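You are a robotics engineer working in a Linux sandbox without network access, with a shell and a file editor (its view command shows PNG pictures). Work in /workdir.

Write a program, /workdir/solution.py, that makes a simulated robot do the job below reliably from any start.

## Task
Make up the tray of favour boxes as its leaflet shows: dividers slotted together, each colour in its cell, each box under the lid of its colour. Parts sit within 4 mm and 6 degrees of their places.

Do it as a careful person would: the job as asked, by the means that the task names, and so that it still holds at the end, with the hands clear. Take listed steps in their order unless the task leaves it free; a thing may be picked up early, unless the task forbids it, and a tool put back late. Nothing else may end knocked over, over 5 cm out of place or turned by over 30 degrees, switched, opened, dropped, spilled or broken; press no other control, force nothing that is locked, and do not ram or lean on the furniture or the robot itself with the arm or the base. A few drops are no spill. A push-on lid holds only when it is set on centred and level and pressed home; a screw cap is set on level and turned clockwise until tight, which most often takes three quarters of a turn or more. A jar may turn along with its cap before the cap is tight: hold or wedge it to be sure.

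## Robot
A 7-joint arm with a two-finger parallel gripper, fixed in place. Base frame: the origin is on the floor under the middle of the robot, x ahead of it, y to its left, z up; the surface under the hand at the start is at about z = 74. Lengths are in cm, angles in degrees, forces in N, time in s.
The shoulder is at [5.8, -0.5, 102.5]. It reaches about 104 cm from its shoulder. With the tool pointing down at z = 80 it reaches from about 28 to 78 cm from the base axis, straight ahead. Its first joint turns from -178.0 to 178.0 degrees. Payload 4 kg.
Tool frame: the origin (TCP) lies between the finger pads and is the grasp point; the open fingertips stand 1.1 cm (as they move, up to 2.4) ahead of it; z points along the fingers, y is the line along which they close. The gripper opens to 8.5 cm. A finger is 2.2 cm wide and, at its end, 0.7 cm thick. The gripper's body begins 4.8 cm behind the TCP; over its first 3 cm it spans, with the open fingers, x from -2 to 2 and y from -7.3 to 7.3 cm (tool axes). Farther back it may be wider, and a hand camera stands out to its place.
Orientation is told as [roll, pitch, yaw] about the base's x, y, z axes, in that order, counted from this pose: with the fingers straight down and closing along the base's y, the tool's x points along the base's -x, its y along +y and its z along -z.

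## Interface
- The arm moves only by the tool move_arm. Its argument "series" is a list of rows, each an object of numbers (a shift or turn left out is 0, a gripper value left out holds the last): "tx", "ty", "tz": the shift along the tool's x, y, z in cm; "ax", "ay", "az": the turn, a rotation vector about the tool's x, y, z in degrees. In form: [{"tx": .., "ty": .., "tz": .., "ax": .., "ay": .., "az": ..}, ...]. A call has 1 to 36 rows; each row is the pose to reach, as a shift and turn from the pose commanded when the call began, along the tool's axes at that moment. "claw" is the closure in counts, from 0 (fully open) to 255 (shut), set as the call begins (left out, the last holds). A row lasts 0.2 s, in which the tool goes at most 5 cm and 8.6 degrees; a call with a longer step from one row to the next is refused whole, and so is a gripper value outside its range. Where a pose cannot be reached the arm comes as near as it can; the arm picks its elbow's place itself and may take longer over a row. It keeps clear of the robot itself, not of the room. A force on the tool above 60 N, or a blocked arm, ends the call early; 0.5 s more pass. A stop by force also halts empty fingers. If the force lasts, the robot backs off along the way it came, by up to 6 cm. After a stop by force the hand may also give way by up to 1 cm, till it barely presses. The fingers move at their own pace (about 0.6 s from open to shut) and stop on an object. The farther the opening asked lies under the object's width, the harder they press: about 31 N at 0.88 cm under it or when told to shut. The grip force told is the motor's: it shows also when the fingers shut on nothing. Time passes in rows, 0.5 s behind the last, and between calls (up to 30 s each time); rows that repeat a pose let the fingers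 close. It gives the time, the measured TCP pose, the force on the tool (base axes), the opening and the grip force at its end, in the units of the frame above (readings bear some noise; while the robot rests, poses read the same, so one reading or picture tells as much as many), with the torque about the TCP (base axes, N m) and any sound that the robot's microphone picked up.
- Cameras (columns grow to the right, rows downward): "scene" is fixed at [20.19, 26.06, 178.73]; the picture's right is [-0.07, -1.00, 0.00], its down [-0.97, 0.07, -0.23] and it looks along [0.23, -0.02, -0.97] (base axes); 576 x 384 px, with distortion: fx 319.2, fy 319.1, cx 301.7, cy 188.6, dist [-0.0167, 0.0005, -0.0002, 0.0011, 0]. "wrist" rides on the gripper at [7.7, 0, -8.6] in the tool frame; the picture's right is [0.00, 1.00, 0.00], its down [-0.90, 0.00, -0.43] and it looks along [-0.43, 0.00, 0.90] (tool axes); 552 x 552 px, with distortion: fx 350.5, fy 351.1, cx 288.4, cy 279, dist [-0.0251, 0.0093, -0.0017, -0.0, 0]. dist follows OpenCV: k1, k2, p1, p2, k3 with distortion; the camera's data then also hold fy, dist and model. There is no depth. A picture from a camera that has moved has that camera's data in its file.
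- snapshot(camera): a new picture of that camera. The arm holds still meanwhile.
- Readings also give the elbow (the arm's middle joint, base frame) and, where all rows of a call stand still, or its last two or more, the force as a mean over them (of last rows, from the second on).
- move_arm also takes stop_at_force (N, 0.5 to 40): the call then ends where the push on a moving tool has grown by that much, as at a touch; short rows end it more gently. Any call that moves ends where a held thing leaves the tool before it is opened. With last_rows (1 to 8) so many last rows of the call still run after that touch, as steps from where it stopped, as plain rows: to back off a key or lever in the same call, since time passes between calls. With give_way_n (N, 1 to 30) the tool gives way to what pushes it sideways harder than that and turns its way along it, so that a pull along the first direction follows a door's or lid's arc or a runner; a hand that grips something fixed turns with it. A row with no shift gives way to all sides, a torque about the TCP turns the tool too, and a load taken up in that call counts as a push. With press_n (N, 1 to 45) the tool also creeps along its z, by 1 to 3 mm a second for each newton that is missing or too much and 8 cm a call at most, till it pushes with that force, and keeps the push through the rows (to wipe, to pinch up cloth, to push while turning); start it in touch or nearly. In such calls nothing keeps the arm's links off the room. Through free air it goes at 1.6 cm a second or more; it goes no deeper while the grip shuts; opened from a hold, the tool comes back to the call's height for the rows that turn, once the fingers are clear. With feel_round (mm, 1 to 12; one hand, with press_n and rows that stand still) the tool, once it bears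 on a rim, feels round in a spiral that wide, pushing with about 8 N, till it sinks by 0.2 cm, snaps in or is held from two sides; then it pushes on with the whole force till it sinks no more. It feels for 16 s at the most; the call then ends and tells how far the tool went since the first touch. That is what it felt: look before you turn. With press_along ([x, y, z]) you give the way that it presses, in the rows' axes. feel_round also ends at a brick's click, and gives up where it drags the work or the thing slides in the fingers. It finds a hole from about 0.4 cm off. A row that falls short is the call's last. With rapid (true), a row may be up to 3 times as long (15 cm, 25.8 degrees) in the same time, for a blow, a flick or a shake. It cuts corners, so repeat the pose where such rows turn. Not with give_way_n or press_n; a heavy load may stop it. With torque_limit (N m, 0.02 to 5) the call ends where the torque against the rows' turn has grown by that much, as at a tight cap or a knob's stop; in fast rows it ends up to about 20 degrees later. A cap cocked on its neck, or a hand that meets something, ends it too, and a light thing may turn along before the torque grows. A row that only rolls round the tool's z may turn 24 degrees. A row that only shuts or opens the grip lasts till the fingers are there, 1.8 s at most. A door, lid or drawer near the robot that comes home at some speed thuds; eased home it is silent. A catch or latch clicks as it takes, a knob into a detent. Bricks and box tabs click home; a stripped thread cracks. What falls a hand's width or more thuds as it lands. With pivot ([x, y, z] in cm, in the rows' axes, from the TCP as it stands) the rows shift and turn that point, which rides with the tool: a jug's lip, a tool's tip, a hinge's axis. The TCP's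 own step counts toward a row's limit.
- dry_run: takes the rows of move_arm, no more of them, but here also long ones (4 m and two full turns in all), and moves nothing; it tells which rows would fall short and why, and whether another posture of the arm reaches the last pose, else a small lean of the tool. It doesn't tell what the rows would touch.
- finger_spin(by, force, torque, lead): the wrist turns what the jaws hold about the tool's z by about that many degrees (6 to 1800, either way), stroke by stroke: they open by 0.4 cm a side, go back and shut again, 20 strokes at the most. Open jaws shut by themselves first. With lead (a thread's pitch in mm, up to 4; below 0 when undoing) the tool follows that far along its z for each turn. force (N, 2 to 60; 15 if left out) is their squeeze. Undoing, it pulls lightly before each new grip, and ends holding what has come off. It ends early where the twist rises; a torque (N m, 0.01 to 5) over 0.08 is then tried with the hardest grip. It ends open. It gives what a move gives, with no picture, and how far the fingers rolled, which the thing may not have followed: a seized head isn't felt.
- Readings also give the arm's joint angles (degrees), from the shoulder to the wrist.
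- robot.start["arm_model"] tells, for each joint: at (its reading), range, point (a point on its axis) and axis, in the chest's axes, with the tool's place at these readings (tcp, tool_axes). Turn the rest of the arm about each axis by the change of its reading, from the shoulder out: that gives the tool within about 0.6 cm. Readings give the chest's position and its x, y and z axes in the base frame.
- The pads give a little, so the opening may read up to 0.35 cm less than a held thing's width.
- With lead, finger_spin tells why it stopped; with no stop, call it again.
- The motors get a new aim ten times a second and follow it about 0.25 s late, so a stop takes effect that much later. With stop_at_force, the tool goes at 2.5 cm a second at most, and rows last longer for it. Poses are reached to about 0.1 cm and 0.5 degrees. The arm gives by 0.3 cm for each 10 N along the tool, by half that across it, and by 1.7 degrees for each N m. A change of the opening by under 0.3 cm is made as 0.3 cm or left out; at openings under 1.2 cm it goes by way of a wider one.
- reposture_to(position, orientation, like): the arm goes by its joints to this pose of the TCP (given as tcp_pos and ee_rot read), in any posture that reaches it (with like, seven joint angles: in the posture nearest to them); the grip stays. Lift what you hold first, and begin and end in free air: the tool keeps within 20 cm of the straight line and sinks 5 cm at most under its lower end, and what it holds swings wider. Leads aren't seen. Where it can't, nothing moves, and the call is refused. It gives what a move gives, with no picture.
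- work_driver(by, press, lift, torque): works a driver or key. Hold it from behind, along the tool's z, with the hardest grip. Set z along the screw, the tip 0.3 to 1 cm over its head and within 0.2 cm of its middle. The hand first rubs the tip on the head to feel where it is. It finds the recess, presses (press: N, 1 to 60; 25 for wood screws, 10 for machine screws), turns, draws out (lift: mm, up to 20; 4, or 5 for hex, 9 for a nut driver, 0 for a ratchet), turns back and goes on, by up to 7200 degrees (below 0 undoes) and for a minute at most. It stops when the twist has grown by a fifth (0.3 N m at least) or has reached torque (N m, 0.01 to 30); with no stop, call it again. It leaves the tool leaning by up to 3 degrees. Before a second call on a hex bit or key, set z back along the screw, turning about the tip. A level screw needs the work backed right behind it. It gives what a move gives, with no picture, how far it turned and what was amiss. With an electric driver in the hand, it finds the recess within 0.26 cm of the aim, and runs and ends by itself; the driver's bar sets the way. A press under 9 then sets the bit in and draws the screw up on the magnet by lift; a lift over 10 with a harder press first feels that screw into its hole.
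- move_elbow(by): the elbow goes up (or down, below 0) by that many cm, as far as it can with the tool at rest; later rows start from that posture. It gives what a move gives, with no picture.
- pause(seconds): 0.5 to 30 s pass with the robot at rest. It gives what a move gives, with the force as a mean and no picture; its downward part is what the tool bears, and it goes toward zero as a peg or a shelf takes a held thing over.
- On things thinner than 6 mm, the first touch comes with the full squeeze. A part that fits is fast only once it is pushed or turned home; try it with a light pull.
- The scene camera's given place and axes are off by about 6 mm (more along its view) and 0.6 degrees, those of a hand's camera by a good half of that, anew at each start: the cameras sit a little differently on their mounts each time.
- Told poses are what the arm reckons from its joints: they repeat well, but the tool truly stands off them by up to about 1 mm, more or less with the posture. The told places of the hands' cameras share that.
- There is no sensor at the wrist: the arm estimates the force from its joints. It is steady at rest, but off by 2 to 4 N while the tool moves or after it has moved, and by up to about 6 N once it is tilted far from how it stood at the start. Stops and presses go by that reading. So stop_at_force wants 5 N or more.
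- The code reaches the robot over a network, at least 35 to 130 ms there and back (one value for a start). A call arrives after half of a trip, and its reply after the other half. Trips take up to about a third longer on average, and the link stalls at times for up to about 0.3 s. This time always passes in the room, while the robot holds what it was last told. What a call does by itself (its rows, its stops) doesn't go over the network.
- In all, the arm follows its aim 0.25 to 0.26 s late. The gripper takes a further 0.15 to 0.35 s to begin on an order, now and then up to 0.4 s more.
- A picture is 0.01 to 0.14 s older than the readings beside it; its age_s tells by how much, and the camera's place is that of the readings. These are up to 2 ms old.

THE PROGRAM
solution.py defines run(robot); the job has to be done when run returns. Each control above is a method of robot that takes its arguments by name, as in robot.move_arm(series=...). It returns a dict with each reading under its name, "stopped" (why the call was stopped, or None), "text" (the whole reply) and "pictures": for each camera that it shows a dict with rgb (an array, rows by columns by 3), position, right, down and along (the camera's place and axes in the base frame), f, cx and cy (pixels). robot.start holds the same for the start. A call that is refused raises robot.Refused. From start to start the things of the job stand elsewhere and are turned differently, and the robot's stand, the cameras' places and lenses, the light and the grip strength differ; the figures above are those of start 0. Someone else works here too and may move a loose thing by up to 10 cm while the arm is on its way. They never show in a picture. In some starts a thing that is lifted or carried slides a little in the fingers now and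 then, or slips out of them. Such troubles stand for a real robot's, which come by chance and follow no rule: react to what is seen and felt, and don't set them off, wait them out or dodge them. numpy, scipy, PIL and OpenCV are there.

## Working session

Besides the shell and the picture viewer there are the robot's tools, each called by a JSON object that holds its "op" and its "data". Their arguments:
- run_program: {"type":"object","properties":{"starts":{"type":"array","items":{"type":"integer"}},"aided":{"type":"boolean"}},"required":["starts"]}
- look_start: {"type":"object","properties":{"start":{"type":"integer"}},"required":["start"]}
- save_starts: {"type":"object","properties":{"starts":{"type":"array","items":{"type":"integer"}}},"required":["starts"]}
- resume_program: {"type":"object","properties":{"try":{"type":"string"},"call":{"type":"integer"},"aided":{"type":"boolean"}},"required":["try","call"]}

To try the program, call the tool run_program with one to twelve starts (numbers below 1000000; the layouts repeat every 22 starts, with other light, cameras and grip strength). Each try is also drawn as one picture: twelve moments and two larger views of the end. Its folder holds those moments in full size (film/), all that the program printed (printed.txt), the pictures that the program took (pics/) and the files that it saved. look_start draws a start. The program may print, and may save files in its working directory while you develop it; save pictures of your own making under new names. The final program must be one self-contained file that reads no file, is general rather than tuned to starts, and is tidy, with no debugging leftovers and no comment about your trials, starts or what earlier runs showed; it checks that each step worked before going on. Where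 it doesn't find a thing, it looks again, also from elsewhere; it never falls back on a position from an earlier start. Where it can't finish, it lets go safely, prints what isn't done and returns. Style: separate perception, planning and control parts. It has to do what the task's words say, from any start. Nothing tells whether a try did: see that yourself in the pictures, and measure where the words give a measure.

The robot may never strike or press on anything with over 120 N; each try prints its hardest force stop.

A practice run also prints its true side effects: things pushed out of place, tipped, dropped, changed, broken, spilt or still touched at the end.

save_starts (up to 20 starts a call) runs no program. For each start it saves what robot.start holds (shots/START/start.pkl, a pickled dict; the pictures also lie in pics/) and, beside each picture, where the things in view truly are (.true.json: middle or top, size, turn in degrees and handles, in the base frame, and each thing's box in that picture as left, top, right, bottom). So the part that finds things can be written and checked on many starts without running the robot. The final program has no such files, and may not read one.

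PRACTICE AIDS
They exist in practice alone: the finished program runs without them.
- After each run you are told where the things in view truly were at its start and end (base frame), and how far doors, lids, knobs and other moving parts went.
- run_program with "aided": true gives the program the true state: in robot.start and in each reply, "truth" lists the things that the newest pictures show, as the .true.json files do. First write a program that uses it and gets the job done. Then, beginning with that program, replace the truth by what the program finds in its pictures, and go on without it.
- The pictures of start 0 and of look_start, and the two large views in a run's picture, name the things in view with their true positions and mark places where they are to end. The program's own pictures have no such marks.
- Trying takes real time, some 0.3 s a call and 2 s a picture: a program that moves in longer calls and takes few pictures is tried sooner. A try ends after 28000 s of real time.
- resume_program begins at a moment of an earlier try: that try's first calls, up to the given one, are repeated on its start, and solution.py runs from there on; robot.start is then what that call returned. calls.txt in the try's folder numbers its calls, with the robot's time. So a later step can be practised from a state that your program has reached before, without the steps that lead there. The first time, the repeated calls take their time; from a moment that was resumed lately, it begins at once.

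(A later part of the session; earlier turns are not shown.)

```bash
cd /workdir && cat src/e_plan.py
```

```text
# ======================================================================================
# Planning: tool poses, reach and clearance
# ======================================================================================

UPPER_ARM, FOREARM, WRIST_LENGTH = 42.08, 31.43, 30.94    # the last: from the wrist's bend to the TCP
REACH = (26.0, 72.3)    # of the wrist's bend, from the shoulder
PACE = 4.0    # cm a row
HOVER, READY = 4.5, 2.2    # how far before a grip the hand stops to look, and starts to feel its way


def tool_pose(position, heading, pitch=0.0, roll=0.0):
    """Fingers down, the camera looking toward `heading`; pitch swings the tips that way too."""
    return Pose(position, turn("z", heading) @ turn("y", -pitch) @ turn("x", roll) @ TOOL_DOWN)


def tool_angles(pose):
    heading, pitch, roll = Rotation.from_matrix(pose.R @ TOOL_DOWN).as_euler("ZYX", degrees=True)
    return np.array([heading, -pitch, roll])


def lean(pose):
    return 180 - pose.tilt


def azimuth(point):
    return bearing(point - SHOULDER)


def radius(point):
    return float(np.linalg.norm((point - SHOULDER)[:2]))


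def around(azimuth_, radius_, z):
    return np.r_[SHOULDER[:2] + radius_ * turn("z", azimuth_)[:2, 0], z]


def wrist_turn(pose):
    """Roughly the last joint's angle at this pose: 0 with the camera on the side away from the robot."""
    return wrap(tool_angles(pose)[0] - azimuth(pose.t) + 180)


def usual_posture(pose):
    """Rough joint angles for an upright pose high over the table, with the whole arm in one vertical plane."""
    return [float(angle) for angle in (azimuth(pose.t), 25, 0, 70, 0, 85, wrist_turn(pose))]


def is_usual(joints, pose):
    """Whether shoulder and wrist are bent the way that the planning assumes, not over backward."""
    return abs(wrap(joints[0] - azimuth(pose.t))) < 80 and joints[5] > 0


def reachable(pose, allowance=0.0):
    return REACH[0] < np.linalg.norm(pose.backed(WRIST_LENGTH).t - SHOULDER) < REACH[1] + allowance


def comfortable(pose, slack=0.0):
    """Whether the arm reaches the pose with its elbow up and the wrist neither straight nor at a stop."""
    if not reachable(pose, slack / 10):
        return False
    wrist = pose.backed(WRIST_LENGTH).t - SHOULDER
    span = np.linalg.norm(wrist)
    dip = np.arccos(min((FOREARM ** 2 + span ** 2 - UPPER_ARM ** 2) / (2 * FOREARM * span), 1))
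    across = unit(np.cross(UP, wrist))
    forearm = Rotation.from_rotvec(dip * across).apply(wrist)
    hinge = np.cross(forearm, pose.R[:, 2])
    rough = wrist_turn(pose)
    last_joint = rough + wrap(bearing(hinge @ pose.R[:, [1, 0]] * [-1, 1]) - rough)
    return (12 - slack < angle_between(forearm, pose.R[:, 2]) < 108 + slack
            and angle_between(hinge, across) < 80 + slack and max(abs(rough), abs(last_joint)) < 160 + slack)


def path_between(start, goal, start_turn, pace):
    """Poses along a straight line, turning the way round that keeps the last joint off its stop."""
    a, b = tool_angles(start), tool_angles(goal)
    a[0] = azimuth(start.t) + start_turn - 180
    b[0] = azimuth(goal.t) + wrist_turn(goal) - 180
    if abs(wrap(b[0] - a[0])) < 25:
        b[0] = a[0] + wrap(b[0] - a[0])
    turning = np.hypot(abs(b[0] - a[0]) + abs(b[2] - a[2]), b[1] - a[1])
    count = int(np.ceil(1.3 * max(np.linalg.norm(goal.t - start.t) / pace, turning / 7.5, 0.1)))
    share = np.arange(1, count + 1) / count
    share -= 0.3 * np.sin(2 * np.pi * share) / (2 * np.pi)
    return [tool_pose(start.t + k * (goal.t - start.t), *(a + k * (b - a))) for k in share]


def lowest_point(pose, opening, held=None):
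    corners = hand_shape(opening, whole=True).corners
    if held:
        corners = np.vstack([corners, held.corners()])
    return pose.apply(corners)[:, 2].min()


def gap_to(pose, opening, points, enough):
    """The least distance between the hand at this pose and the points, or `enough` if it is more."""
    hand = hand_shape(opening, whole=True)
    local = pose.local(points)
    near = np.abs(local[:, 1]) < 7.5 + enough
    local = local[near & (local[:, 2] < 2.5 + enough) & (np.abs(local[:, 0] - 3) < 8.5 + enough)]
    return min(Body(hand, Pose()).distance(local), enough)


class Room:
    """The space over the table: the things in it, and the level at which the hand passes over them."""

    def __init__(self, bodies, leaflet, ground, uncertain):
        self.bodies = bodies
        self.ground = ground
        self.leaflet = leaflet.cloud() if leaflet else np.zeros((0, 3))
        self.cloud = np.vstack([self.leaflet] + [body.cloud() for body in bodies])
        tops = [body.corners()[:, 2].max() for body in bodies]
        self.level = max(tops + [TABLE_Z + (9.0 if uncertain else 4.5)]) + 1.5

    def inset(self, point):
        """How far a point lies inside the part of the table on which things have been seen to stand."""
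        return cv2.pointPolygonTest(cv2.convexHull(np.float32(self.ground)), point[:2], True)

    def about(self, point, reach):
        """The same room, with only what lies within reach of a point."""
        part = copy.copy(self)
        part.cloud = self.cloud[np.linalg.norm((self.cloud - point)[:, :2], axis=1) < reach]
        return part

    def clearance(self, pose, opening, enough=0.8):
        """The hand's room at this pose; the table's height is well known, so less will do there."""
        return min(gap_to(pose, opening, self.cloud, enough), 2 * (lowest_point(pose, opening) - TABLE_Z) - 0.15)

    def aloft(self, pose, opening, held=None):
        """The pose, raised if need be till the hand and its load pass over all the parts."""
        return pose.raised(max(self.level - lowest_point(pose, opening, held), 0))

    def leeway(self, pose, opening, held):
        """The least clearance at a pose where a part is taken or left, and on the ways there and back."""
        closed = held.width
        stops = [(pose, opening), (pose, closed), (pose.backed(READY), opening), (pose.backed(HOVER), opening),
                 (self.aloft(pose.backed(HOVER), opening), opening), (self.aloft(pose, closed, held), closed)]
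        least = np.inf
        for stop, width in stops:
            least = min(least, self.clearance(stop, width)) if least > 0 else least
        return least if least < 0 or all(comfortable(stop) for stop, _ in stops) else -1.0

    def route(self, start, goal, start_turn, opening, held):
        """A path between two poses that are aloft: within reach, and clear of the leaflet."""
        wanted = min(gap_to(pose, opening, self.leaflet, 2.7) for pose in (start, goal)) - 0.2
        rated = []
        for limit in (None, 68, 60, 52, 44):
            stations = [self.aloft(drawn_in(pose, limit), opening, held) for pose in (start, goal)] if limit else []
            path, turn_ = [start], start_turn
            for station in stations + [goal]:
                path += path_between(path[-1], station, turn_, PACE)
                turn_ = wrist_turn(station)
            rise = max(self.level - 0.3 - lowest_point(pose, opening, held) for pose in path)
            if rise > 0:
                descent = path_between(goal.raised(rise), goal, turn_, PACE)
                path = [start] + [pose.raised(rise) for pose in path] + descent
            merit = min(gap_to(pose, opening, self.leaflet, wanted) for pose in path)
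            merit -= 10 * (not all(reachable(pose, 0.8) for pose in path[1:]))
            merit -= 0.1 * (not all(comfortable(pose, 10) for pose in path[1:] if lean(pose) > 20))
            rated.append((merit, path[1:]))
            if merit >= wanted:
                break
        return max(rated, key=lambda pair: pair[0])[1]


def drawn_in(pose, limit):
    """The pose with an upright tool, no farther out than the limit."""
    return tool_pose(around(azimuth(pose.t), min(radius(pose.t), limit), pose.t[2]), tool_angles(pose)[0])


# ======================================================================================
# Planning: where to look from
# ======================================================================================


def posture_poses(start):
    """Poses in free air at which the arm may change its posture."""
    turns = [azimuth(start.t) + extra for extra in (20, 0, 40, -20)]
    return [tool_pose(around(a, r, TABLE_Z + 36), a - 180) for r in (48, 40) for a in turns]


def survey_poses():
    """Poses high over the table, from which the hand's camera covers all that the arm can reach."""
    inner = [tool_pose(around(a, 50, TABLE_Z + 34), a - 180) for a in (70, 35, 0)]
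    outer = [tool_pose(around(a, 66, TABLE_Z + 34), a - 180, -14) for a in (-20, 7, 34, 61)]
    return inner + outer


def leaflet_poses(tray):
    """Poses from which the camera faces the leaflet, which stands beyond the tray."""
    turns = [azimuth(tray.middle) + extra for extra in (-8, -28, 12, 32, 2, -18, 22, -45)]
    return [tool_pose(around(a, 66, TABLE_Z + 34), a - 180, -35) for a in turns]


def calibration_poses(tray, height):
    """Poses round the tray: turning the camera about the tool shows how it truly sits."""
    return [tool_pose(np.r_[tray.middle[:2], TABLE_Z + height + more], azimuth(tray.middle) + extra)
            for extra, more in ((-315, 7), (-225, 0), (-135, 7), (-45, 0))]


def inspection_poses(point, distance, room):
    """Poses from which the camera sees a place from four sides, leaning out where the arm is too short."""
    point = np.r_[point[:2], TABLE_Z + 1]
    poses = []
    for extra in (-315, -225, -135, -45):
        for outward in (0, -8, 8, 16, 24, 32, 40, 48):
            R = turn("z", azimuth(point)) @ turn("y", -outward) @ turn("z", extra) @ turn("y", -10) @ TOOL_DOWN
            pose = room.aloft(Pose(point - R @ (CAMERA_IN_TOOL + distance * SIGHT_LINE), R), FULL_OPENING)
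            if reachable(pose) and gap_to(pose, FULL_OPENING, room.leaflet, 3.0) == 3.0:
                poses.append(pose)
                break
    return poses


def search_points(first, room):
    """Places to look at for a thing: where it should be, then all over the known part of the table."""
    grid = [around(a, r, TABLE_Z) for r in (38, 52, 66, 80) for a in np.arange(-60, 120, np.degrees(16 / r))]
    grid = [point for point in grid if room.inset(point) > -12]
    return [first] + sorted(grid, key=lambda point: np.linalg.norm(point - first))


# ======================================================================================
# Planning: how to take a part, and how to put it down for a better grip
# ======================================================================================

LEAN_LIMIT = 62.0
TOP_GRIP = {BOX: 0.9, LID: 0.7, LONG: 1.3, SHORT: 1.3}    # how far the fingertips reach down a part's sides
GRIP_SPOTS = {LONG: (0.0, -4.6, 4.6, -6.6, 6.6), SHORT: (1.8, -1.8, -4.0, 4.0)}    # along a divider; the first is best
ASKEW = (*range(-14, 15, 2), -22, 22, -30, 30, -35, 35)
OVERHANG = 0.85    # of a flat divider's top edge, beyond the box that it is laid on
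PAD = np.array([(x, 0, -z) for x in np.arange(-1.0, 1.1, 0.2) for z in np.arange(0.1, 3.0, 0.2)])


class Held(Body):
    """A part in the tool's frame, with its width between the jaws."""

    def __init__(self, shape, pose, width):
        super().__init__(shape, pose)
        self.width = width

    def tool_for(self, part_pose):
        return part_pose @ self.pose.inverse()


@functools.cache
def rests(shape):
    """(picks still needed, pose, base height) for each way in which a part can be put down."""
    if shape in (BOX, LID):
        turns = [(1, np.eye(3))] + [(2, turn(axis, a)) for axis in "xy" for a in (-90, 90)] + [(3, turn("x", 180))]
        return [(picks, lying(shape, R), 0.0) for picks, R in turns]
    perch = (0, BOX_SIDE / 2 + OVERHANG - DIVIDER_HEIGHT / 2, BOX_HEIGHT)
    flat = [lying(shape, R).shifted(perch) for R in (turn("x", -90), turn("z", 180) @ turn("x", 90))]
    return ([(1, Pose(), 0.0)] + [(2, pose, BOX_HEIGHT) for pose in flat]
            + [(3, lying(shape, turn("x", a)), 0.0) for a in (-145, 145)])


def possible_rests(held, margin):
    """Those rests that a part can be brought to while it is held like this."""
    tools = [(rest, held.tool_for(rest[1])) for rest in rests(held.shape)]
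    return [(*rest, lean(tool)) for rest, tool in tools
            if lean(tool) < LEAN_LIMIT - 10 * min(margin, 0) and lowest_point(tool, held.width) > margin]


class Grip:
    """A way to hold a part. `picks` counts the further picks before the part can go into the tray.

    A divider may be gripped askew: it then tips about its lower edge till it is square in the jaws.
    """

    def __init__(self, shape, tip, width, final=False, askew=0.0):
        tool = tip.backed(fingertip_reach(width))
        self.held = Held(shape, tool.inverse(), width)
        self.on_part = Pose(R=turn("x", askew)) @ tool
        self.by_edges = width == DIVIDER_HEIGHT
        swing = 2 * DIVIDER_HEIGHT * np.sin(np.radians(abs(askew)))
        self.opening = round(width + (0.8 if self.by_edges else max(1.3, 0.6 + swing)), 2)
        offsets = np.abs(tip.apply(PAD) - (0, 0, shape.size[2] / 2))
        self.contact = 0.04 * (offsets < shape.size / 2 + 1e-6).all(1).sum()
        options = [(picks, slant) for picks, _, _, slant in possible_rests(self.held, 0.12)]
        self.picks, slant = (0, 0.0) if final else min(options, default=(None, 0.0))
        self.merit = 0.2 * min(self.contact * (7 if self.by_edges else 1), 3) - 1e-4 * slant ** 2 - 0.03 * abs(askew)


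def carton_grips(shape):
    """Grips on a box or lid: across two walls at any slant, or across its height."""
    middle = (0, 0, shape.size[2] / 2)
    for side, pitch in itertools.product((0, 90, 180, 270), range(-180, 180, 5)):
        axes = tool_pose(middle, side, pitch)
        surface = (shape.size / 2 / np.maximum(np.abs(axes.R[:, 2]), 1e-6)).min()
        for offset, depth in itertools.product((0, -1.3, 1.3), (0.55, TOP_GRIP[shape], 1.25, 1.8, 2.4)):
            final = (pitch, offset, depth) == (0, 0, TOP_GRIP[shape])
            yield Grip(shape, axes @ Pose((offset, 0, depth - surface)), shape.size[1], final)
    for side, roll, short in itertools.product(range(0, 360, 15), (-90, 90), (0.8, 1.6)):
        yield Grip(shape, tool_pose(middle, side, 0, roll).backed(short), shape.size[2])


def divider_grips(shape):
    """Grips on a divider: by its faces from above or below, or by its long edges."""
    height, best_spot, half = DIVIDER_HEIGHT, GRIP_SPOTS[shape][0], shape.size[0] / 2
    for side in (Pose(), Pose().turned("z", 180)):
        for spot in GRIP_SPOTS[shape]:
            for depth, askew in itertools.product((TOP_GRIP[shape], 1.0, 0.8), ASKEW):
                final = (spot, depth) == (best_spot, TOP_GRIP[shape]) and abs(askew) < 15
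                yield Grip(shape, side @ tool_pose((spot, 0, height - depth), 0), DIVIDER_THICKNESS, final, askew)
            for pitch, roll in itertools.product((0, -15, 15, -30, 30, -45, 45), (0, 180)):
                yield Grip(shape, side @ tool_pose((spot, 0, height / 2), 0, pitch, roll), DIVIDER_THICKNESS)
        spots = GRIP_SPOTS[shape] + (-half, half, -half - 0.5, half + 0.5)
        for spot, roll, tilt, pitch in itertools.product(spots, (-90, 90), (0, -8, 8, -16, 16), (0, -20, 20)):
            axes = side @ tool_pose((spot, 0, height / 2), 0, 0, roll + tilt).turned("y", pitch)
            reach = 0.05 + 1.1 * (np.sin(np.radians(abs(tilt))) - np.sin(np.radians(abs(pitch))))
            yield Grip(shape, axes.backed(-reach), height)


@functools.cache
def grips(shape):
    """All the ways to hold a part that lead somewhere, in the part's frame."""
    found = carton_grips(shape) if shape in (BOX, LID) else divider_grips(shape)
    return [grip for grip in found if grip.picks is not None and grip.contact > (0.1 if grip.by_edges else 1.1)]


def choose_grip(body, room, whim=lambda: 0.0, most_picks=3):
    """The grip that needs the fewest further picks, with room for the hand and little lean; or None."""
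    room, own = room.about(body.middle, 40), body.cloud()
    ranked = []
    for grip in grips(body.shape):
        pose = body.pose @ grip.on_part
        if grip.picks <= most_picks and lean(pose) < LEAN_LIMIT and reachable(pose):
            prior = grip.merit - 10 * grip.picks - 1e-4 * lean(pose) ** 2 - 0.001 * abs(wrist_turn(pose))
            ranked.append((prior + whim(), grip, pose))
    best = (-np.inf, None)
    for prior, grip, pose in sorted(ranked, key=lambda entry: -entry[0]):
        if prior + 0.8 < best[0]:
            break
        leeway = room.leeway(pose, grip.opening, grip.held)
        if leeway > 0.05 and prior + leeway > best[0] and gap_to(pose, grip.opening, own, 0.1) == 0.1:
            best = (prior + leeway, grip)
    return best[1]


def choose_drag(body, room, whim):
    """(the shut hand's pose on top of a part that cannot be gripped, the shift that frees it); or None."""
    near, cloud = room.about(body.middle, 40), body.cloud()
    central = cloud[np.linalg.norm((cloud - body.middle)[:, :2], axis=1) < 2.6]
    top = central[np.argmax(central[:, 2] - 0.1 * np.linalg.norm((central - body.middle)[:, :2], axis=1))]
    rated = []
    for heading, outward in itertools.product(range(0, 360, 30), (0, 20, 40)):
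        R = turn("z", azimuth(top)) @ turn("y", -outward) @ turn("z", heading) @ TOOL_DOWN
        pose = Pose(top, R).backed(fingertip_reach(0.0))
        if comfortable(pose) and comfortable(room.aloft(pose, 0.0)):
            rated.append((near.clearance(pose.raised(0.2), 0.0) - 0.01 * outward, pose))
    if not rated:
        return None
    pose = max(rated, key=lambda pair: pair[0])[1]
    rated = []
    for heading, length in itertools.product(range(0, 360, 45), (1.0, 2.5)):
        shift = length * turn("z", body.pose.yaw + heading)[:, 0]
        moved = Body(body.shape, body.pose.shifted(shift))
        squeeze = min(moved.distance(near.cloud), near.clearance(pose.shifted(shift).raised(0.2), 0.0), 0.3)
        rated.append((5 * squeeze + bool(choose_grip(moved, room)) + 0.1 * length + whim(), shift))
    return pose, max(rated, key=lambda pair: pair[0])[1]


def free_sites(room, origin, count=8):
    """Places between the known things, within upright reach, with much room round them."""
    tree = cKDTree(room.cloud[:, :2])
    spots = [around(a, r, TABLE_Z) for a in np.arange(-40, 100, 2.0) for r in np.arange(40, 67, 2.0)]
    spots = [spot for spot in spots if room.inset(spot) > 0]
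    spots.sort(key=lambda spot: 0.03 * np.linalg.norm(spot - origin) - min(tree.query(spot[:2])[0], 8.0))
    chosen = []
    for spot in spots:
        if len(chosen) < count and all(np.linalg.norm(spot - other) > 3.5 for other in chosen):
            chosen.append(spot)
    return [Pose.flat(*spot, yaw) for spot in chosen for yaw in range(0, 360, 15)]


def choose_rest(held, room, origin, whim):
    """Where and how to put the held part down so that its next grip is a better one; or None."""
    stands = [body for body in room.bodies
              if body.shape is BOX and body.pose.tilt < 1 and abs(body.pose.t[2] - TABLE_Z) < 0.1]
    perches = [stand.pose.turned("z", yaw) for stand in stands for yaw in (0, 90, 180, 270)]
    sites = free_sites(room, origin)
    rated = []
    for picks, rest, base, _ in possible_rests(held, -0.3):
        for site in perches if base else sites:
            body = Body(held.shape, site @ rest)
            tool, near = held.tool_for(body.pose), room.about(site.t, 40)
            space = 3.0 if base else min(body.distance(near.about(site.t, 12).cloud), 3.0)
            if space > 0.7 and comfortable(tool):
                leeway = near.leeway(tool.raised(0.5), held.width + 1.6, held)
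                if leeway > 0.2:
                    rated.append((leeway + 0.4 * space - 10 * picks - 0.01 * np.linalg.norm(site.t - origin)
                                  - 0.002 * abs(wrist_turn(tool)) + whim(), picks, body))
    rated.sort(key=lambda entry: -entry[0])
    for _, picks, body in rated[:30]:
        if choose_grip(body, room, most_picks=picks - 1):
            return body
    return rated[0][2] if rated else None


# ======================================================================================
# Planning: the places in the tray, and the ways into them
# ======================================================================================

RIM = TRAY_HEIGHT - TRAY_WALL
# For each part: how deep it goes, how far its first corner dips, how high its middle is when that
# corner is in, and its shifts toward that corner, first to clear the wall and then to meet it.
ENTRIES = {LONG: (RIM, 0.4, -0.05, -0.25, 0.12), SHORT: (RIM, 0.4, -0.05, -0.25, 0.12),
           BOX: (RIM, 0.5, 0.12, -0.25, 0.12), LID: (BOX_HEIGHT - LID_SEAT, 0.55, 0.15, 0.17, -0.1)}
# How far a part may seem off its place: sideways, in twist, in height and in tilt.
CONFINED = (1.2, 10.0, 0.3, 5.5)    # once down between other parts, it can be nowhere else
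SLOTTED = (1.2, 2.5, 0.3, 5.5)    # a divider that crosses another can still turn
UNSUPPORTED = (0.3, 2.5, 0.3, 5.5)
LODGED = (1.2, SLOT_PLAY, 1.3, 12.0)    # not home, but to be put right without lifting it out


def assembly_steps(colour_plan):
    """{name: place on the tray's floor} in the leaflet's order: dividers, back row, front row, lids."""
    steps = dict(zip(DIVIDERS, [Pose()] + [Pose.flat(s * CELL_PITCH / 2, 0, 0, 90) for s in (-1, 1)]))
    cells = [Pose(((k % 3 - 1) * CELL_PITCH, (0.5 - k // 3) * CELL_PITCH, 0)) for k in range(6)]
    steps.update({f"{colour_plan[k]} box": cells[k] for k in (0, 1, 2, 3, 5, 4)})
    steps.update({f"{colour_plan[k]} lid": cells[k].raised(LID_SEAT) for k in range(6)})
    return steps


def references(name):
    """The things that a part's place is measured from."""
    return {LID: [name.replace("lid", "box")], SHORT: ["tray", "long divider"]}.get(shape_of(name), ["tray"])


def place_of(name, steps, parts):
    """A part's place, as the things that it fits onto truly stand."""
    place = parts["tray"].pose.raised(TRAY_WALL) @ steps[name]
    base = parts.get(references(name)[-1])
    if base and base.shape is BOX:
        return base.pose.raised(LID_SEAT)
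    if base and base.shape is LONG:
        slots = place.local(base.pose.apply([(s * CELL_PITCH / 2, 0, 0) for s in (-1, 1)]))
        return place @ Pose(np.clip(min(slots, key=np.linalg.norm), (-0.06, -0.12, 0), (0.06, 0.12, 0)))
    return place


def twist_from(body, place):
    return wrap(body.pose.yaw - place.yaw, symmetry(body.shape))


def sits_at(body, place, limits):
    """Whether a part is no farther off its place than the limits allow."""
    offset = place.local(body.pose.t)
    errors = (np.linalg.norm(offset[:2]), abs(twist_from(body, place)), abs(offset[2]), body.pose.tilt)
    return bool(np.less(errors, limits).all())


def ways_home(body, place):
    """The two moves, in the base frame, that seat a lodged divider: into line, then level and down."""
    line_up = Pose((*place.t[:2], 0.05)) @ Pose.flat(*body.pose.t[:2], 0, twist_from(body, place)).inverse()
    return line_up, Pose.flat(*place.t, (line_up @ body.pose).yaw) @ body.pose.inverse()


class Entry:
    """A way into a place: one corner dips in and meets the wall, then the part comes level and goes down."""

    def __init__(self, held, spin, corner, fall):
        self.spin, self.corner, self.fall = spin, np.array([*corner, 0.0]), fall
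        self.depth, dip, lift, clear, meet = ENTRIES[held.shape]
        lever = self.corner * held.shape.size / 2
        dipped = Rotation.from_rotvec(np.cross(UP, lever) * dip / (lever @ lever)).as_matrix()
        level = max(-0.5, fall - self.depth)
        stations = [(clear, dip + 0.35, dipped), (clear, lift, dipped), (meet, lift, dipped),
                    (meet, level, np.eye(3)), (0, max(level - 0.1, fall - self.depth), np.eye(3))]
        self.stations = [Pose(shift * self.corner + (self.depth + z) * UP, R).turned("z", spin)
                         for shift, z, R in stations]

    def tool_path(self, held, place):
        return [held.tool_for(place @ station) for station in self.stations]

    def seated(self, place):
        return place.turned("z", self.spin)


def outlook(tool, shape, room):
    """Where the hand stops on its way to this pose, so that the camera sees past a box or lid.

    Near the table's edge the part is kept over the tray.
    """
    if shape not in (BOX, LID):
        return tool
    far, near = (tool @ Pose((-back, 0, 0)) for back in (6.6, 2.4))
    return far if room.inset(far.t) > 2 else near


def choose_entry(held, place, room, whim):
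    """The way in on which the fingers get lowest and the part disturbs its neighbours least; or None."""
    shape, near = held.shape, room.about(place.t, 25)
    tray = next(body for body in room.bodies if body.shape is TRAY)
    rivals = [body.cloud() for body in room.bodies if body.shape is shape is LID]
    rivals = np.vstack([np.zeros((0, 3))] + rivals)
    corners = itertools.product((-1, 1), (-1, 1) if shape in (BOX, LID) else (0,))
    rated = []
    for corner, spin in itertools.product(corners, range(0, 360, symmetry(shape))):
        tool = held.tool_for(place.turned("z", spin))
        fall = next((h for h in np.arange(0, 1.5, 0.05)
                     if min(near.clearance(tool.raised(h), held.width + more) for more in (0, 0.6)) > 0.12), 1.5)
        entry = Entry(held, spin, corner, fall)
        path = entry.tool_path(held, place)
        if all(comfortable(pose, 4) for pose in path + [room.aloft(tool, held.width, held)]):
            fingers = min(near.clearance(pose, held.width, 0.3) for pose in path[:3])
            gap = min(Body(shape, place @ entry.stations[1]).distance(rivals), 0.4)
            shove = max(-tray.distance(Body(shape, place @ entry.stations[3]).corners()), 0)
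            rated.append((2 * fingers + 2 * gap - shove - fall - 0.001 * abs(wrist_turn(tool)) + 0.3 * whim(), entry))
    return max(rated, key=lambda pair: pair[0])[1] if rated else None
```

```bash
cd /workdir && cat src/f_control.py; sed -n 1,140p src/a_model.py
```

```text
# ======================================================================================
# Control: the arm and its gripper
# ======================================================================================

SQUEEZE = 0.3    # how far under a part's width the jaws are driven
TOUCH = 5.0    # N


class Setback(Exception):
    """A step did not work out; it may be tried again."""


class Dropped(Setback):
    """The jaws have lost their load."""


def claw_for(opening):
    return int(np.clip(round(255 * (1 - opening / FULL_OPENING)), 0, 255))


class Arm:
    """Moves the tool to poses in the base frame, and keeps track of the pose last commanded."""

    def __init__(self, robot):
        self.robot = robot
        self.reading = robot.start
        self.aim = self.pose
        self.load_width = None
        self.tool_in_camera = told_camera(robot.start["pictures"]["wrist"]).inverse() @ self.pose

    @property
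    def pose(self):
        turned = Rotation.from_euler("xyz", self.reading["ee_rot"], degrees=True).as_matrix()
        return Pose(self.reading["tcp_pos"], turned @ TOOL_DOWN)

    @property
    def opening(self):
        return self.reading["grip_width"]

    @property
    def wrist_turn(self):
        turn_ = wrist_turn(self.aim)
        return turn_ + 360 * round((self.reading["joint angles"][6] - turn_) / 360)

    def follow(self, poses, **options):
        """Runs through the poses; returns False if a touch that was asked for ended the move early."""
        for first in range(0, len(poses), 20):
            part = poses[first:first + 20]
            steps = [self.aim.inverse() @ pose for pose in part]
            rows = [np.r_[step.t, Rotation.from_matrix(step.R).as_rotvec(degrees=True)].tolist() for step in steps]
            try:
                self.reading = self.robot.move_arm(
                    series=[dict(zip(("tx", "ty", "tz", "ax", "ay", "az"), row)) for row in rows], **options)
            except self.robot.Refused as refusal:
                raise Setback(f"a move was refused ({refusal})") from refusal
            stopped = self.reading["stopped"]
            self.take_stock(part[-1], stopped)
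            if self.load_width and (self.opening < self.load_width - 0.18 or "left the tool" in (stopped or "")):
                self.load_width = None
                raise Dropped("the jaws are empty")
            if stopped and "stop_at_force" in options:
                return False
            if stopped or np.linalg.norm(self.aim.t - part[-1].t) > 2.5 or self.aim.angle_to(part[-1]) > 8:
                raise Setback(f"the arm did not get to its goal ({stopped or 'out of reach'})")
        return True

    def take_stock(self, asked, stopped):
        """Works out what is now commanded: what was asked, unless the readings say otherwise."""
        pose = self.pose
        slack = np.array([0.15, 0.15, 0.0 if stopped else 0.15 + 0.04 * abs(self.reading["wrist_force"][2])])
        position = pose.t + np.clip(asked.t - pose.t, -slack, slack)
        far = np.linalg.norm(asked.t[:2] - pose.t[:2]) > 0.5
        self.aim = Pose(pose.t if far else position, asked.R if asked.angle_to(pose) < 1.0 else pose.R)

    def move(self, goal, pace=PACE):
        self.follow(path_between(self.aim, goal, self.wrist_turn, pace))

    def assume_posture(self, pose):
        """Goes by the joints to an upright pose, in the usual posture; returns False if that is refused."""
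        orientation = Rotation.from_matrix(pose.R @ TOOL_DOWN).as_euler("xyz", degrees=True)
        try:
            self.reading = self.robot.reposture_to(position=pose.t.tolist(), orientation=orientation.tolist(),
                                                   like=usual_posture(pose))
        except self.robot.Refused:
            return False
        self.aim = self.pose
        return True

    def settle(self, goal, tolerance):
        """Moves to the goal and corrects by the readings; returns by how much the aim had to be off it."""
        aim = goal
        for _ in range(3):
            self.move(aim, 2.5)
            error = np.cross(goal.R[:, 2], np.cross(goal.t - self.pose.t, goal.R[:, 2]))
            note('settle', error, self.pose.angle_to(goal))
            if np.linalg.norm(error) < tolerance:
                break
            aim = aim.shifted(0.6 * np.clip(error, -0.2, 0.2))
        if np.linalg.norm(goal.t - self.pose.t) > 0.4 or self.pose.angle_to(goal) > 2.5:
            raise Setback("the arm cannot hold the pose")
        return self.aim.t - goal.t

    def feel(self, stations, step=0.15, force=TOUCH):
        """Goes slowly through the stations; returns False if it touched something on the way.

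        The force is only an estimate, so a touch counts once a second attempt has got no farther.
        """
        path = [self.aim]
        for station in stations:
            a, b = path[-1], station
            turning = Rotation.from_matrix(a.R.T @ b.R).as_rotvec()
            count = int(np.ceil(max(np.linalg.norm(b.t - a.t) / step, a.angle_to(b) / 1.5, 0.1)))
            path += [Pose(a.t + k * (b.t - a.t), a.R @ Rotation.from_rotvec(k * turning).as_matrix())
                     for k in np.arange(1, count + 1) / count]
        path, stop = path[1:], None
        for _ in range(4):
            if self.follow(path, stop_at_force=force):
                note('feel', stop is None or 'second', self.pose.t - path[-1].t, self.reading['wrist_force'])
                return True
            here = self.pose
            note('feel', False, self.pose.t - path[-1].t, self.reading['wrist_force'])
            path = path[np.argmin([np.linalg.norm(p.t - here.t) + 0.05 * p.angle_to(here) for p in path]):]
            if np.linalg.norm(path[-1].t - here.t) < 0.2 or stop and np.linalg.norm(stop.t - here.t) < 0.2:
                break
            stop = here
        return False

    def grip(self, width):
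        """Shuts the jaws on a part of that width, and checks that they hold it."""
        self.load_width = width
        self.follow([self.aim], claw=claw_for(width - SQUEEZE))
        note('gripped', self.opening, self.reading['gripper_force'])
        if self.opening > width + 0.35:
            raise Setback("the part is not square in the jaws")

    def open(self, width, rows=1):
        self.load_width = None
        self.follow([self.aim] * rows, claw=claw_for(width))

    def picture(self):
        """(the hand camera's picture, the hand as a body)"""
        picture = self.robot.snapshot(camera="wrist")["pictures"]["wrist"]
        return picture, Body(hand_shape(self.opening), told_camera(picture) @ self.tool_in_camera)
"""Makes up a tray of favour boxes: dividers, six boxes and their lids, as the leaflet shows.

The parts of the program, in order: the kit's and the hand's geometry, perception, planning,
control, and the job itself. Lengths are in cm, angles in degrees, all in the base frame.
"""
import collections
import contextlib
import copy
import functools
import itertools

import cv2
import numpy as np
from scipy.optimize import linear_sum_assignment
from scipy.spatial import cKDTree
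from scipy.spatial.transform import Rotation

# ======================================================================================
# Geometry
# ======================================================================================

TABLE_Z = 74.0
SHOULDER = np.array([6.0, 0.0, 102.5])
UP = np.array([0.0, 0.0, 1.0])
TOOL_DOWN = np.diag([-1.0, 1.0, -1.0])
FULL_OPENING = 8.5
CAMERA_IN_TOOL = np.array([7.7, 0.0, -8.6])    # roughly; good enough to aim it
SIGHT_LINE = np.array([-0.18, 0.0, 0.98])    # through the middle of what the hand leaves free
COLOURS = ("red", "yellow", "green", "pink", "blue", "white")
DIVIDERS = ("long divider", "first short divider", "second short divider")
BOXES, LIDS = (tuple(f"{colour} {kind}" for colour in COLOURS) for kind in ("box", "lid"))

TRAY_LENGTH, TRAY_WIDTH, TRAY_HEIGHT, TRAY_WALL = 16.5, 11.05, 2.5, 0.25
BOX_SIDE, BOX_HEIGHT, CARD = 4.8, 4.0, 0.15
LID_SIDE, LID_HEIGHT = 5.2, 1.6
LID_SEAT = 2.65    # of a lid's lower edge, over its box's foot
LONG_LENGTH, SHORT_LENGTH, DIVIDER_HEIGHT, DIVIDER_THICKNESS = 15.8, 10.37, 2.2, 0.4
CELL_PITCH, SLOT_WIDTH, SLOT_MOUTH = 5.46, 0.5, 0.9
SLOT_PLAY = 14.0    # degrees by which a divider can turn in a slot
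RACK_PITCH, RACK_FLOOR, RACK_TOP = 3.8, 1.0, 1.5
LEAFLET_WIDTH, LEAFLET_HEIGHT, LEAFLET_SLOPE, LEAFLET_FOOT = 41.3, 29.5, 60.0, 1.2


def turn(axis, degrees):
    return Rotation.from_euler(axis, degrees, degrees=True).as_matrix()


def wrap(angle, period=360.0):
    return (angle + period / 2) % period - period / 2


def unit(vector):
    return vector / np.maximum(np.linalg.norm(vector, axis=-1, keepdims=True), 1e-9)


def bearing(vector):
    return float(np.degrees(np.arctan2(vector[1], vector[0])))


def angle_between(a, b):
    return float(np.degrees(np.arccos(np.clip(unit(a) @ unit(b), -1, 1))))


class Pose:
    """A rigid transform: axes R (as columns) and origin t."""

    def __init__(self, t=(0, 0, 0), R=np.eye(3)):
        self.t, self.R = np.array(t, float), np.array(R, float)

    @staticmethod
    def flat(x, y, z, yaw=0.0):
        return Pose((x, y, z), turn("z", yaw))

    def __matmul__(self, other):
        return Pose(self.R @ other.t + self.t, self.R @ other.R)

    def inverse(self):
        return Pose(-self.R.T @ self.t, self.R.T)

    def apply(self, points):
        return np.asarray(points, float) @ self.R.T + self.t

    def local(self, points):
        return (np.asarray(points, float) - self.t) @ self.R

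    def shifted(self, shift):
        return Pose(self.t + shift, self.R)

    def raised(self, height):
        return self.shifted(height * UP)

    def backed(self, distance):
        """Drawn back along its own z."""
        return self.shifted(-distance * self.R[:, 2])

    def turned(self, axis, degrees):
        return Pose(self.t, self.R @ turn(axis, degrees))

    def angle_to(self, other):
        return float(np.degrees(Rotation.from_matrix(self.R.T @ other.R).magnitude()))

    @property
    def yaw(self):
        return bearing(self.R[:, 0])

    @property
    def tilt(self):
        return angle_between(self.R[:, 2], UP)


def block(x0, x1, y0, y1, z0, z1):
    return [[min(x0, x1), min(y0, y1), min(z0, z1)], [max(x0, x1), max(y0, y1), max(z0, z1)]]


def outline(length, width, z, inset=0.0):
    """The four sides of a level rectangle, each stopping `inset` short of the corners."""
    x, y = length / 2, width / 2
    return ([((inset - x, s * y, z), (x - inset, s * y, z)) for s in (-1, 1)]
            + [((s * x, inset - y, z), (s * x, y - inset, z)) for s in (-1, 1)])


def uprights(length, width, z0, z1):
    return [((i * length / 2, j * width / 2, z0), (i * length / 2, j * width / 2, z1))
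            for i in (-1, 1) for j in (-1, 1)]


def walls(length, width, z0, z1, thickness):
    x, y = length / 2, width / 2
    return ([block(-x, x, s * y, s * (y - thickness), z0, z1) for s in (-1, 1)]
            + [block(s * x, s * (x - thickness), -y, y, z0, z1) for s in (-1, 1)])


def wall_points(length, width, heights):
    return [np.add(a, np.subtract(b, a) * k) for z in heights
            for a, b in outline(length, width, z) for k in (0.15, 0.32, 0.5, 0.68, 0.85)]


def face_points(length, width, z, count=4):
    return [(x, y, z) for x in np.linspace(-length / 2, length / 2, count)
            for y in np.linspace(-width / 2, width / 2, count)]
```

```bash
cd /workdir && ls runs | tail -12; cat dev/span.sh; cat dev/hooks.py; cat dev/main_twist.py; cat dev/main_chaos.py; cat dev/main_job.py
```

```text
033_start319
033_start320
033_start321
034_start321
035_start200
035_start201
035_start202
035_start203
035_start205
035_start206
035_start210
035_start215
#!/bin/bash
awk -v a=$2 -v b=$3 '{n=substr($1,2,length($1)-2)+0; if(n>=a&&n<=b) print}' /workdir/runs/$1/notes.txt | grep -vE "${4:-XXXX}" | sed -E 's/ +/ /g; s/np.float64//g; s/array//g' | cut -c1-${W:-135}


# ---- dev hooks ----
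import pickle, time, traceback
np.set_printoptions(precision=2, suppress=True, linewidth=200)
CALLS = []; NOTES = open('notes.txt', 'w'); BASE = 0; STATES = []
def note(*a):
    if len(a) == 3 and isinstance(a[1], Sighting):
        s, b = a[1], a[2]
        d = s.body.pose.t - b.pose.t
        rv = Rotation.from_matrix(s.body.pose.R @ b.pose.R.T).as_rotvec(degrees=True)
        a = (a[0], f'sup {s.support:.2f} view {s.in_view:.2f} {s.colour} mis {s.misfit:.1f} at', s.body.pose.t, f'yaw {s.body.pose.yaw:.1f} d', d, 'r', rv)
    print(f'[{BASE + len(CALLS)}]', *[round(float(x), 2) if isinstance(x, (float, np.floating)) else x for x in a], file=NOTES, flush=True)
class Recorder:
    """Logs calls; with chaos > 0 it opens the jaws now and then during a carry (practice of recoveries only)."""
    def __init__(self, robot, chaos=None):
        self._r = robot; self.start = robot.start; self.Refused = robot.Refused; self.chaos = chaos; self.job = None
    def log(self, name, k):
        r = getattr(self._r, name)(**k)
        CALLS.append((name, k, {a: b for a, b in r.items()}))
        if r.get('stopped') and 'as much as was asked' not in r['stopped']: note('STOP', name, r['stopped'])
        return r
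    def __getattr__(self, name):
        def call(**k):
            job = self.job
            if name == 'move_arm' and self.chaos and job.arm.load_width and 'claw' not in k:
                n = self.chaos(job, k)
                if n is not None:
                    w = job.arm.load_width; note('CHAOS', job.carried, n, len(k['series']))
                    rows = k['series']; P = [Pose([r[a] for a in ('tx', 'ty', 'tz')], Rotation.from_rotvec([r[a] for a in ('ax', 'ay', 'az')], degrees=True).as_matrix()) for r in rows]
                    def rel(base, poses):
                        return [dict(zip(("tx", "ty", "tz", "ax", "ay", "az"), np.r_[(s := base.inverse() @ p).t, Rotation.from_matrix(s.R).as_rotvec(degrees=True)].tolist())) for p in poses]
                    base = Pose()
                    if n: self.log(name, dict(series=rows[:n])); base = P[n - 1]
                    self.log(name, dict(series=rel(base, P[n:n + 3]), claw=claw_for(w + 1.0)))
                    r = self.log(name, dict(series=[{'tx': 0}], claw=claw_for(w - SQUEEZE)))
                    r['stopped'] = 'stopped: the held thing left the tool' if r['grip_width'] < w - 0.18 else 'stopped (chaos)'
                    return r
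            return self.log(name, k)
        return call
def pack(job):
    t = job.table; P = lambda p: (p.t, p.R)
    return dict(call=BASE + len(CALLS), base=BASE, mount=t.mount, parts={n: P(b.pose) for n, b in t.parts.items()}, lost=dict(t.lost), steps={n: P(p) for n, p in job.steps.items()}, ground=list(t.ground),
                leaflet=t.leaflet and P(t.leaflet.pose), tic=P(job.arm.tool_in_camera), aim=P(job.arm.aim), carried=job.carried, held=job.held and (P(job.held.pose), job.held.width),
                setbacks=dict(job.setbacks), picks=dict(job.picks))
def unpack(job, s):
    t = job.table
    t.mount = s['mount']; t.parts = {n: Body(shape_of(n), Pose(*p)) for n, p in s['parts'].items()}; t.ground = s['ground']; t.lost = s['lost']; job.steps = {n: Pose(*p) for n, p in s['steps'].items()}
    t.leaflet = Body(LEAFLET, Pose(*s['leaflet'])); job.arm.tool_in_camera = Pose(*s['tic']); job.arm.aim = Pose(*s['aim']); job.carried = s['carried']
    if s['held']: job.held = job.grasp = Held(shape_of(job.carried), Pose(*s['held'][0]), s['held'][1]); job.arm.load_width = s['held'][1]
def dev_run(robot, chaos=None, state=None, stop=None):
    rec = Recorder(robot, chaos); job = rec.job = Job(rec); act = job.act
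    def logged():
        STATES.append(pack(job))
        if stop and stop(job): raise Unfinished('dev stop')
        return act()
    job.act = logged
    if state: unpack(job, state); job.survey = lambda: None
    try:
        job.work(); print('DONE', dict(job.setbacks))
    except Exception as e:
        note(traceback.format_exc()); print('FAILED', repr(e)[:150], dict(job.setbacks))
    try:
        STATES.append(pack(job)); rec.chaos = None; job.stand_down()
    except Exception as e:
        note(traceback.format_exc())
    pickle.dump((CALLS, STATES), open('log.pkl', 'wb'))
def run(robot):
    """Practice of recoveries only: dividers are left askew on purpose."""
    rng = np.random.default_rng(int(np.ravel(robot.start['pictures']['wrist']['rgb'])[:9999].sum()))
    mode = int(abs(robot.start['tcp_pos'][0]) * 100) % 4
    print('mode', mode)
    done = set(); let_go, install = Job.let_go, Job.install
    def twist(arm, middle, degrees, shift=(0, 0, 0)):
        about = Pose(middle + shift, turn('z', degrees)) @ Pose(-middle)
        arm.feel([(about @ arm.aim).raised(0.05)], 0.1)
    def askew(self, pose):
        name = self.carried; sign = rng.choice([-1, 1])
        if name in DIVIDERS and name not in done and abs(pose.t[2] - TABLE_Z - TRAY_WALL) < 0.05:
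            done.add(name); k = DIVIDERS.index(name)
            amount = [(4, 17, 6), (0, 7, 10), (0, 0, 0), (0, 0, 0)][mode][k]
            if amount: note('TWIST', name, sign * amount); twist(self.arm, pose.t, sign * amount)
        let_go(self, pose)
    def knocked(self, name):
        target = {2: DIVIDERS[1], 3: DIVIDERS[2]}.get(mode)
        if target and name in BOXES and 'knock' not in done:
            done.add('knock'); body = self.table.parts[target]
            self.fetch(target, choose_grip(body, self.room(target))); d = 7 * (1 if mode == 3 else rng.choice([-1, 1]))
            note('KNOCK', target, d); twist(self.arm, body.pose.t, d); let_go(self, body.pose)
        install(self, name)
    Job.let_go, Job.install = askew, knocked
    dev_run(robot, None, None, lambda job: all(map(job.in_place, BOXES)))
def run(robot):
    rng = np.random.default_rng(int(np.ravel(robot.start['pictures']['wrist']['rgb'])[:9999].sum()))
    done = collections.Counter()
    def chaos(job, k):
        name = job.carried
        if done[name] or 'stop_at_force' in k and rng.random() < 0.8: return None
        if rng.random() > (0.2 if name in DIVIDERS else 0.11) * min(len(k['series']) / 10, 1.5): return None
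        done[name] += 1
        return int(rng.integers(len(k['series'])))
    dev_run(robot, chaos)
def run(robot):
    dev_run(robot)
```

```bash
cd /workdir && W=170 dev/span.sh 035_start202 30 80 'settle' | head -90
```

```text
[30] long divider sup 0.98 view 1.00 brown mis 0.5 at [68.27 43.4 75. ] yaw 133.1 d [ 0.06 -0.02 0. ] r [-0. -0. -0.08]
[34] feel True [-0.03 -0.01 0.07] [-0.6, 0.5, 0.1]
[35] gripped 0.41 19.6
[38] in hand sup 0.95 view 0.43 brown mis 0.5 at [49.77 25.49 80.12] yaw -134.7 d [-0.01 0.01 -0. ] r [-0.01 0.01 0.24]
[38] tray sup 0.99 view 0.60 brown mis 0.3 at [49.77 25.46 74.01] yaw -134.9 d [-0.02 -0.02 0.01] r [ 0. -0. 0.01]
[41] in hand sup 0.91 view 0.41 brown mis 0.4 at [49.54 25.26 77.33] yaw -135.0 d [-0.07 0. 0. ] r [ 0.01 -0. 0. ]
[42] feel True [ 0.03 -0.04 0.11] [-0.9, -1.2, 0.3]
[43] feel False [0.04 0. 0.07] [1.2, 0.0, 3.5]
[43] placed long divider [-1. 0. 0.] 0.0 [-0.02 -0. 0.07] [1.2, 0.0, 3.5]
[49] loaded tray 0.97 [-0.04 -0.05 0. ] 0.05 2 
[49] long divider sup 0.99 view 0.64 brown mis 0.5 at [49.72 25.41 74.25] yaw -134.9 d [-0.01 0. 0. ] r [-0. -0. -0.03]
[49] ===== first short divider (0, ([133.26, 0. , 0. ]), 1.7)
[51] first short divider sup 1.00 view 1.00 brown mis 0.6 at [62.7 38.2 75. ] yaw 133.2 d [ 0.05 -0.05 -0. ] r [ 0. -0. -0.07]
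[55] feel False [-0.04 0.03 1.01] [-0.8, -0.8, 0.6]
[56] feel second [-0.04 0.06 -0.05] [-0.5, 0.2, 0.7]
[57] gripped 0.41 19.7
[60] in hand sup 0.91 view 0.54 brown mis 0.6 at [51.6 27.35 79.89] yaw 135.1 d [ 0.04 -0.01 -0. ] r [0.04 0.03 0.1 ]
[60] tray sup 0.98 view 0.80 brown mis 0.3 at [49.7 25.38 74. ] yaw -134.9 d [-0.03 -0.03 -0. ] r [-0. -0. -0.01]
[60] long divider sup 0.99 view 1.00 brown mis 0.4 at [49.68 25.37 74.25] yaw -134.9 d [-0.01 -0.02 0. ] r [-0. 0. -0.04]
[65] in hand sup 1.00 view 0.54 brown mis 0.6 at [51.44 27.5 77.11] yaw 135.2 d [ 0.04 -0.01 -0. ] r [0.04 0.02 0.13]
[66] feel True [ 0.01 0.06 -0.18] [-0.9, 0.1, 1.2]
[67] feel False [0.02 0.03 0.48] [-0.1, -0.9, 2.7]
[68] feel False [0.03 0.03 0.48] [-0.5, 0.5, 2.4]
[68] placed first short divider [1. 0. 0.] 0.0 [0.03 0.04 0.48] [-0.5, 0.5, 2.4]
[74] loaded tray 0.68 [ 0.06 0.1 -0. ] 0.14 3 
[74] first short divider sup 0.91 view 0.83 brown mis 0.5 at [51.63 27.5 74.25] yaw 134.3 d [-0.03 0.1 0. ] r [ 0. 0. -1.02]
[74] ===== second short divider (0, ([133.21, 0. , -2. ]), 1.7)
[76] second short divider sup 0.98 view 1.00 brown mis 0.6 at [65.47 40.78 75. ] yaw 133.2 d [ 0.05 -0.06 0. ] r [ 0. -0. 0.04]
[78] feel True [0.05 0.03 0.06] [-0.3, -0.7, 1.0]
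[79] gripped 0.41 19.2
```

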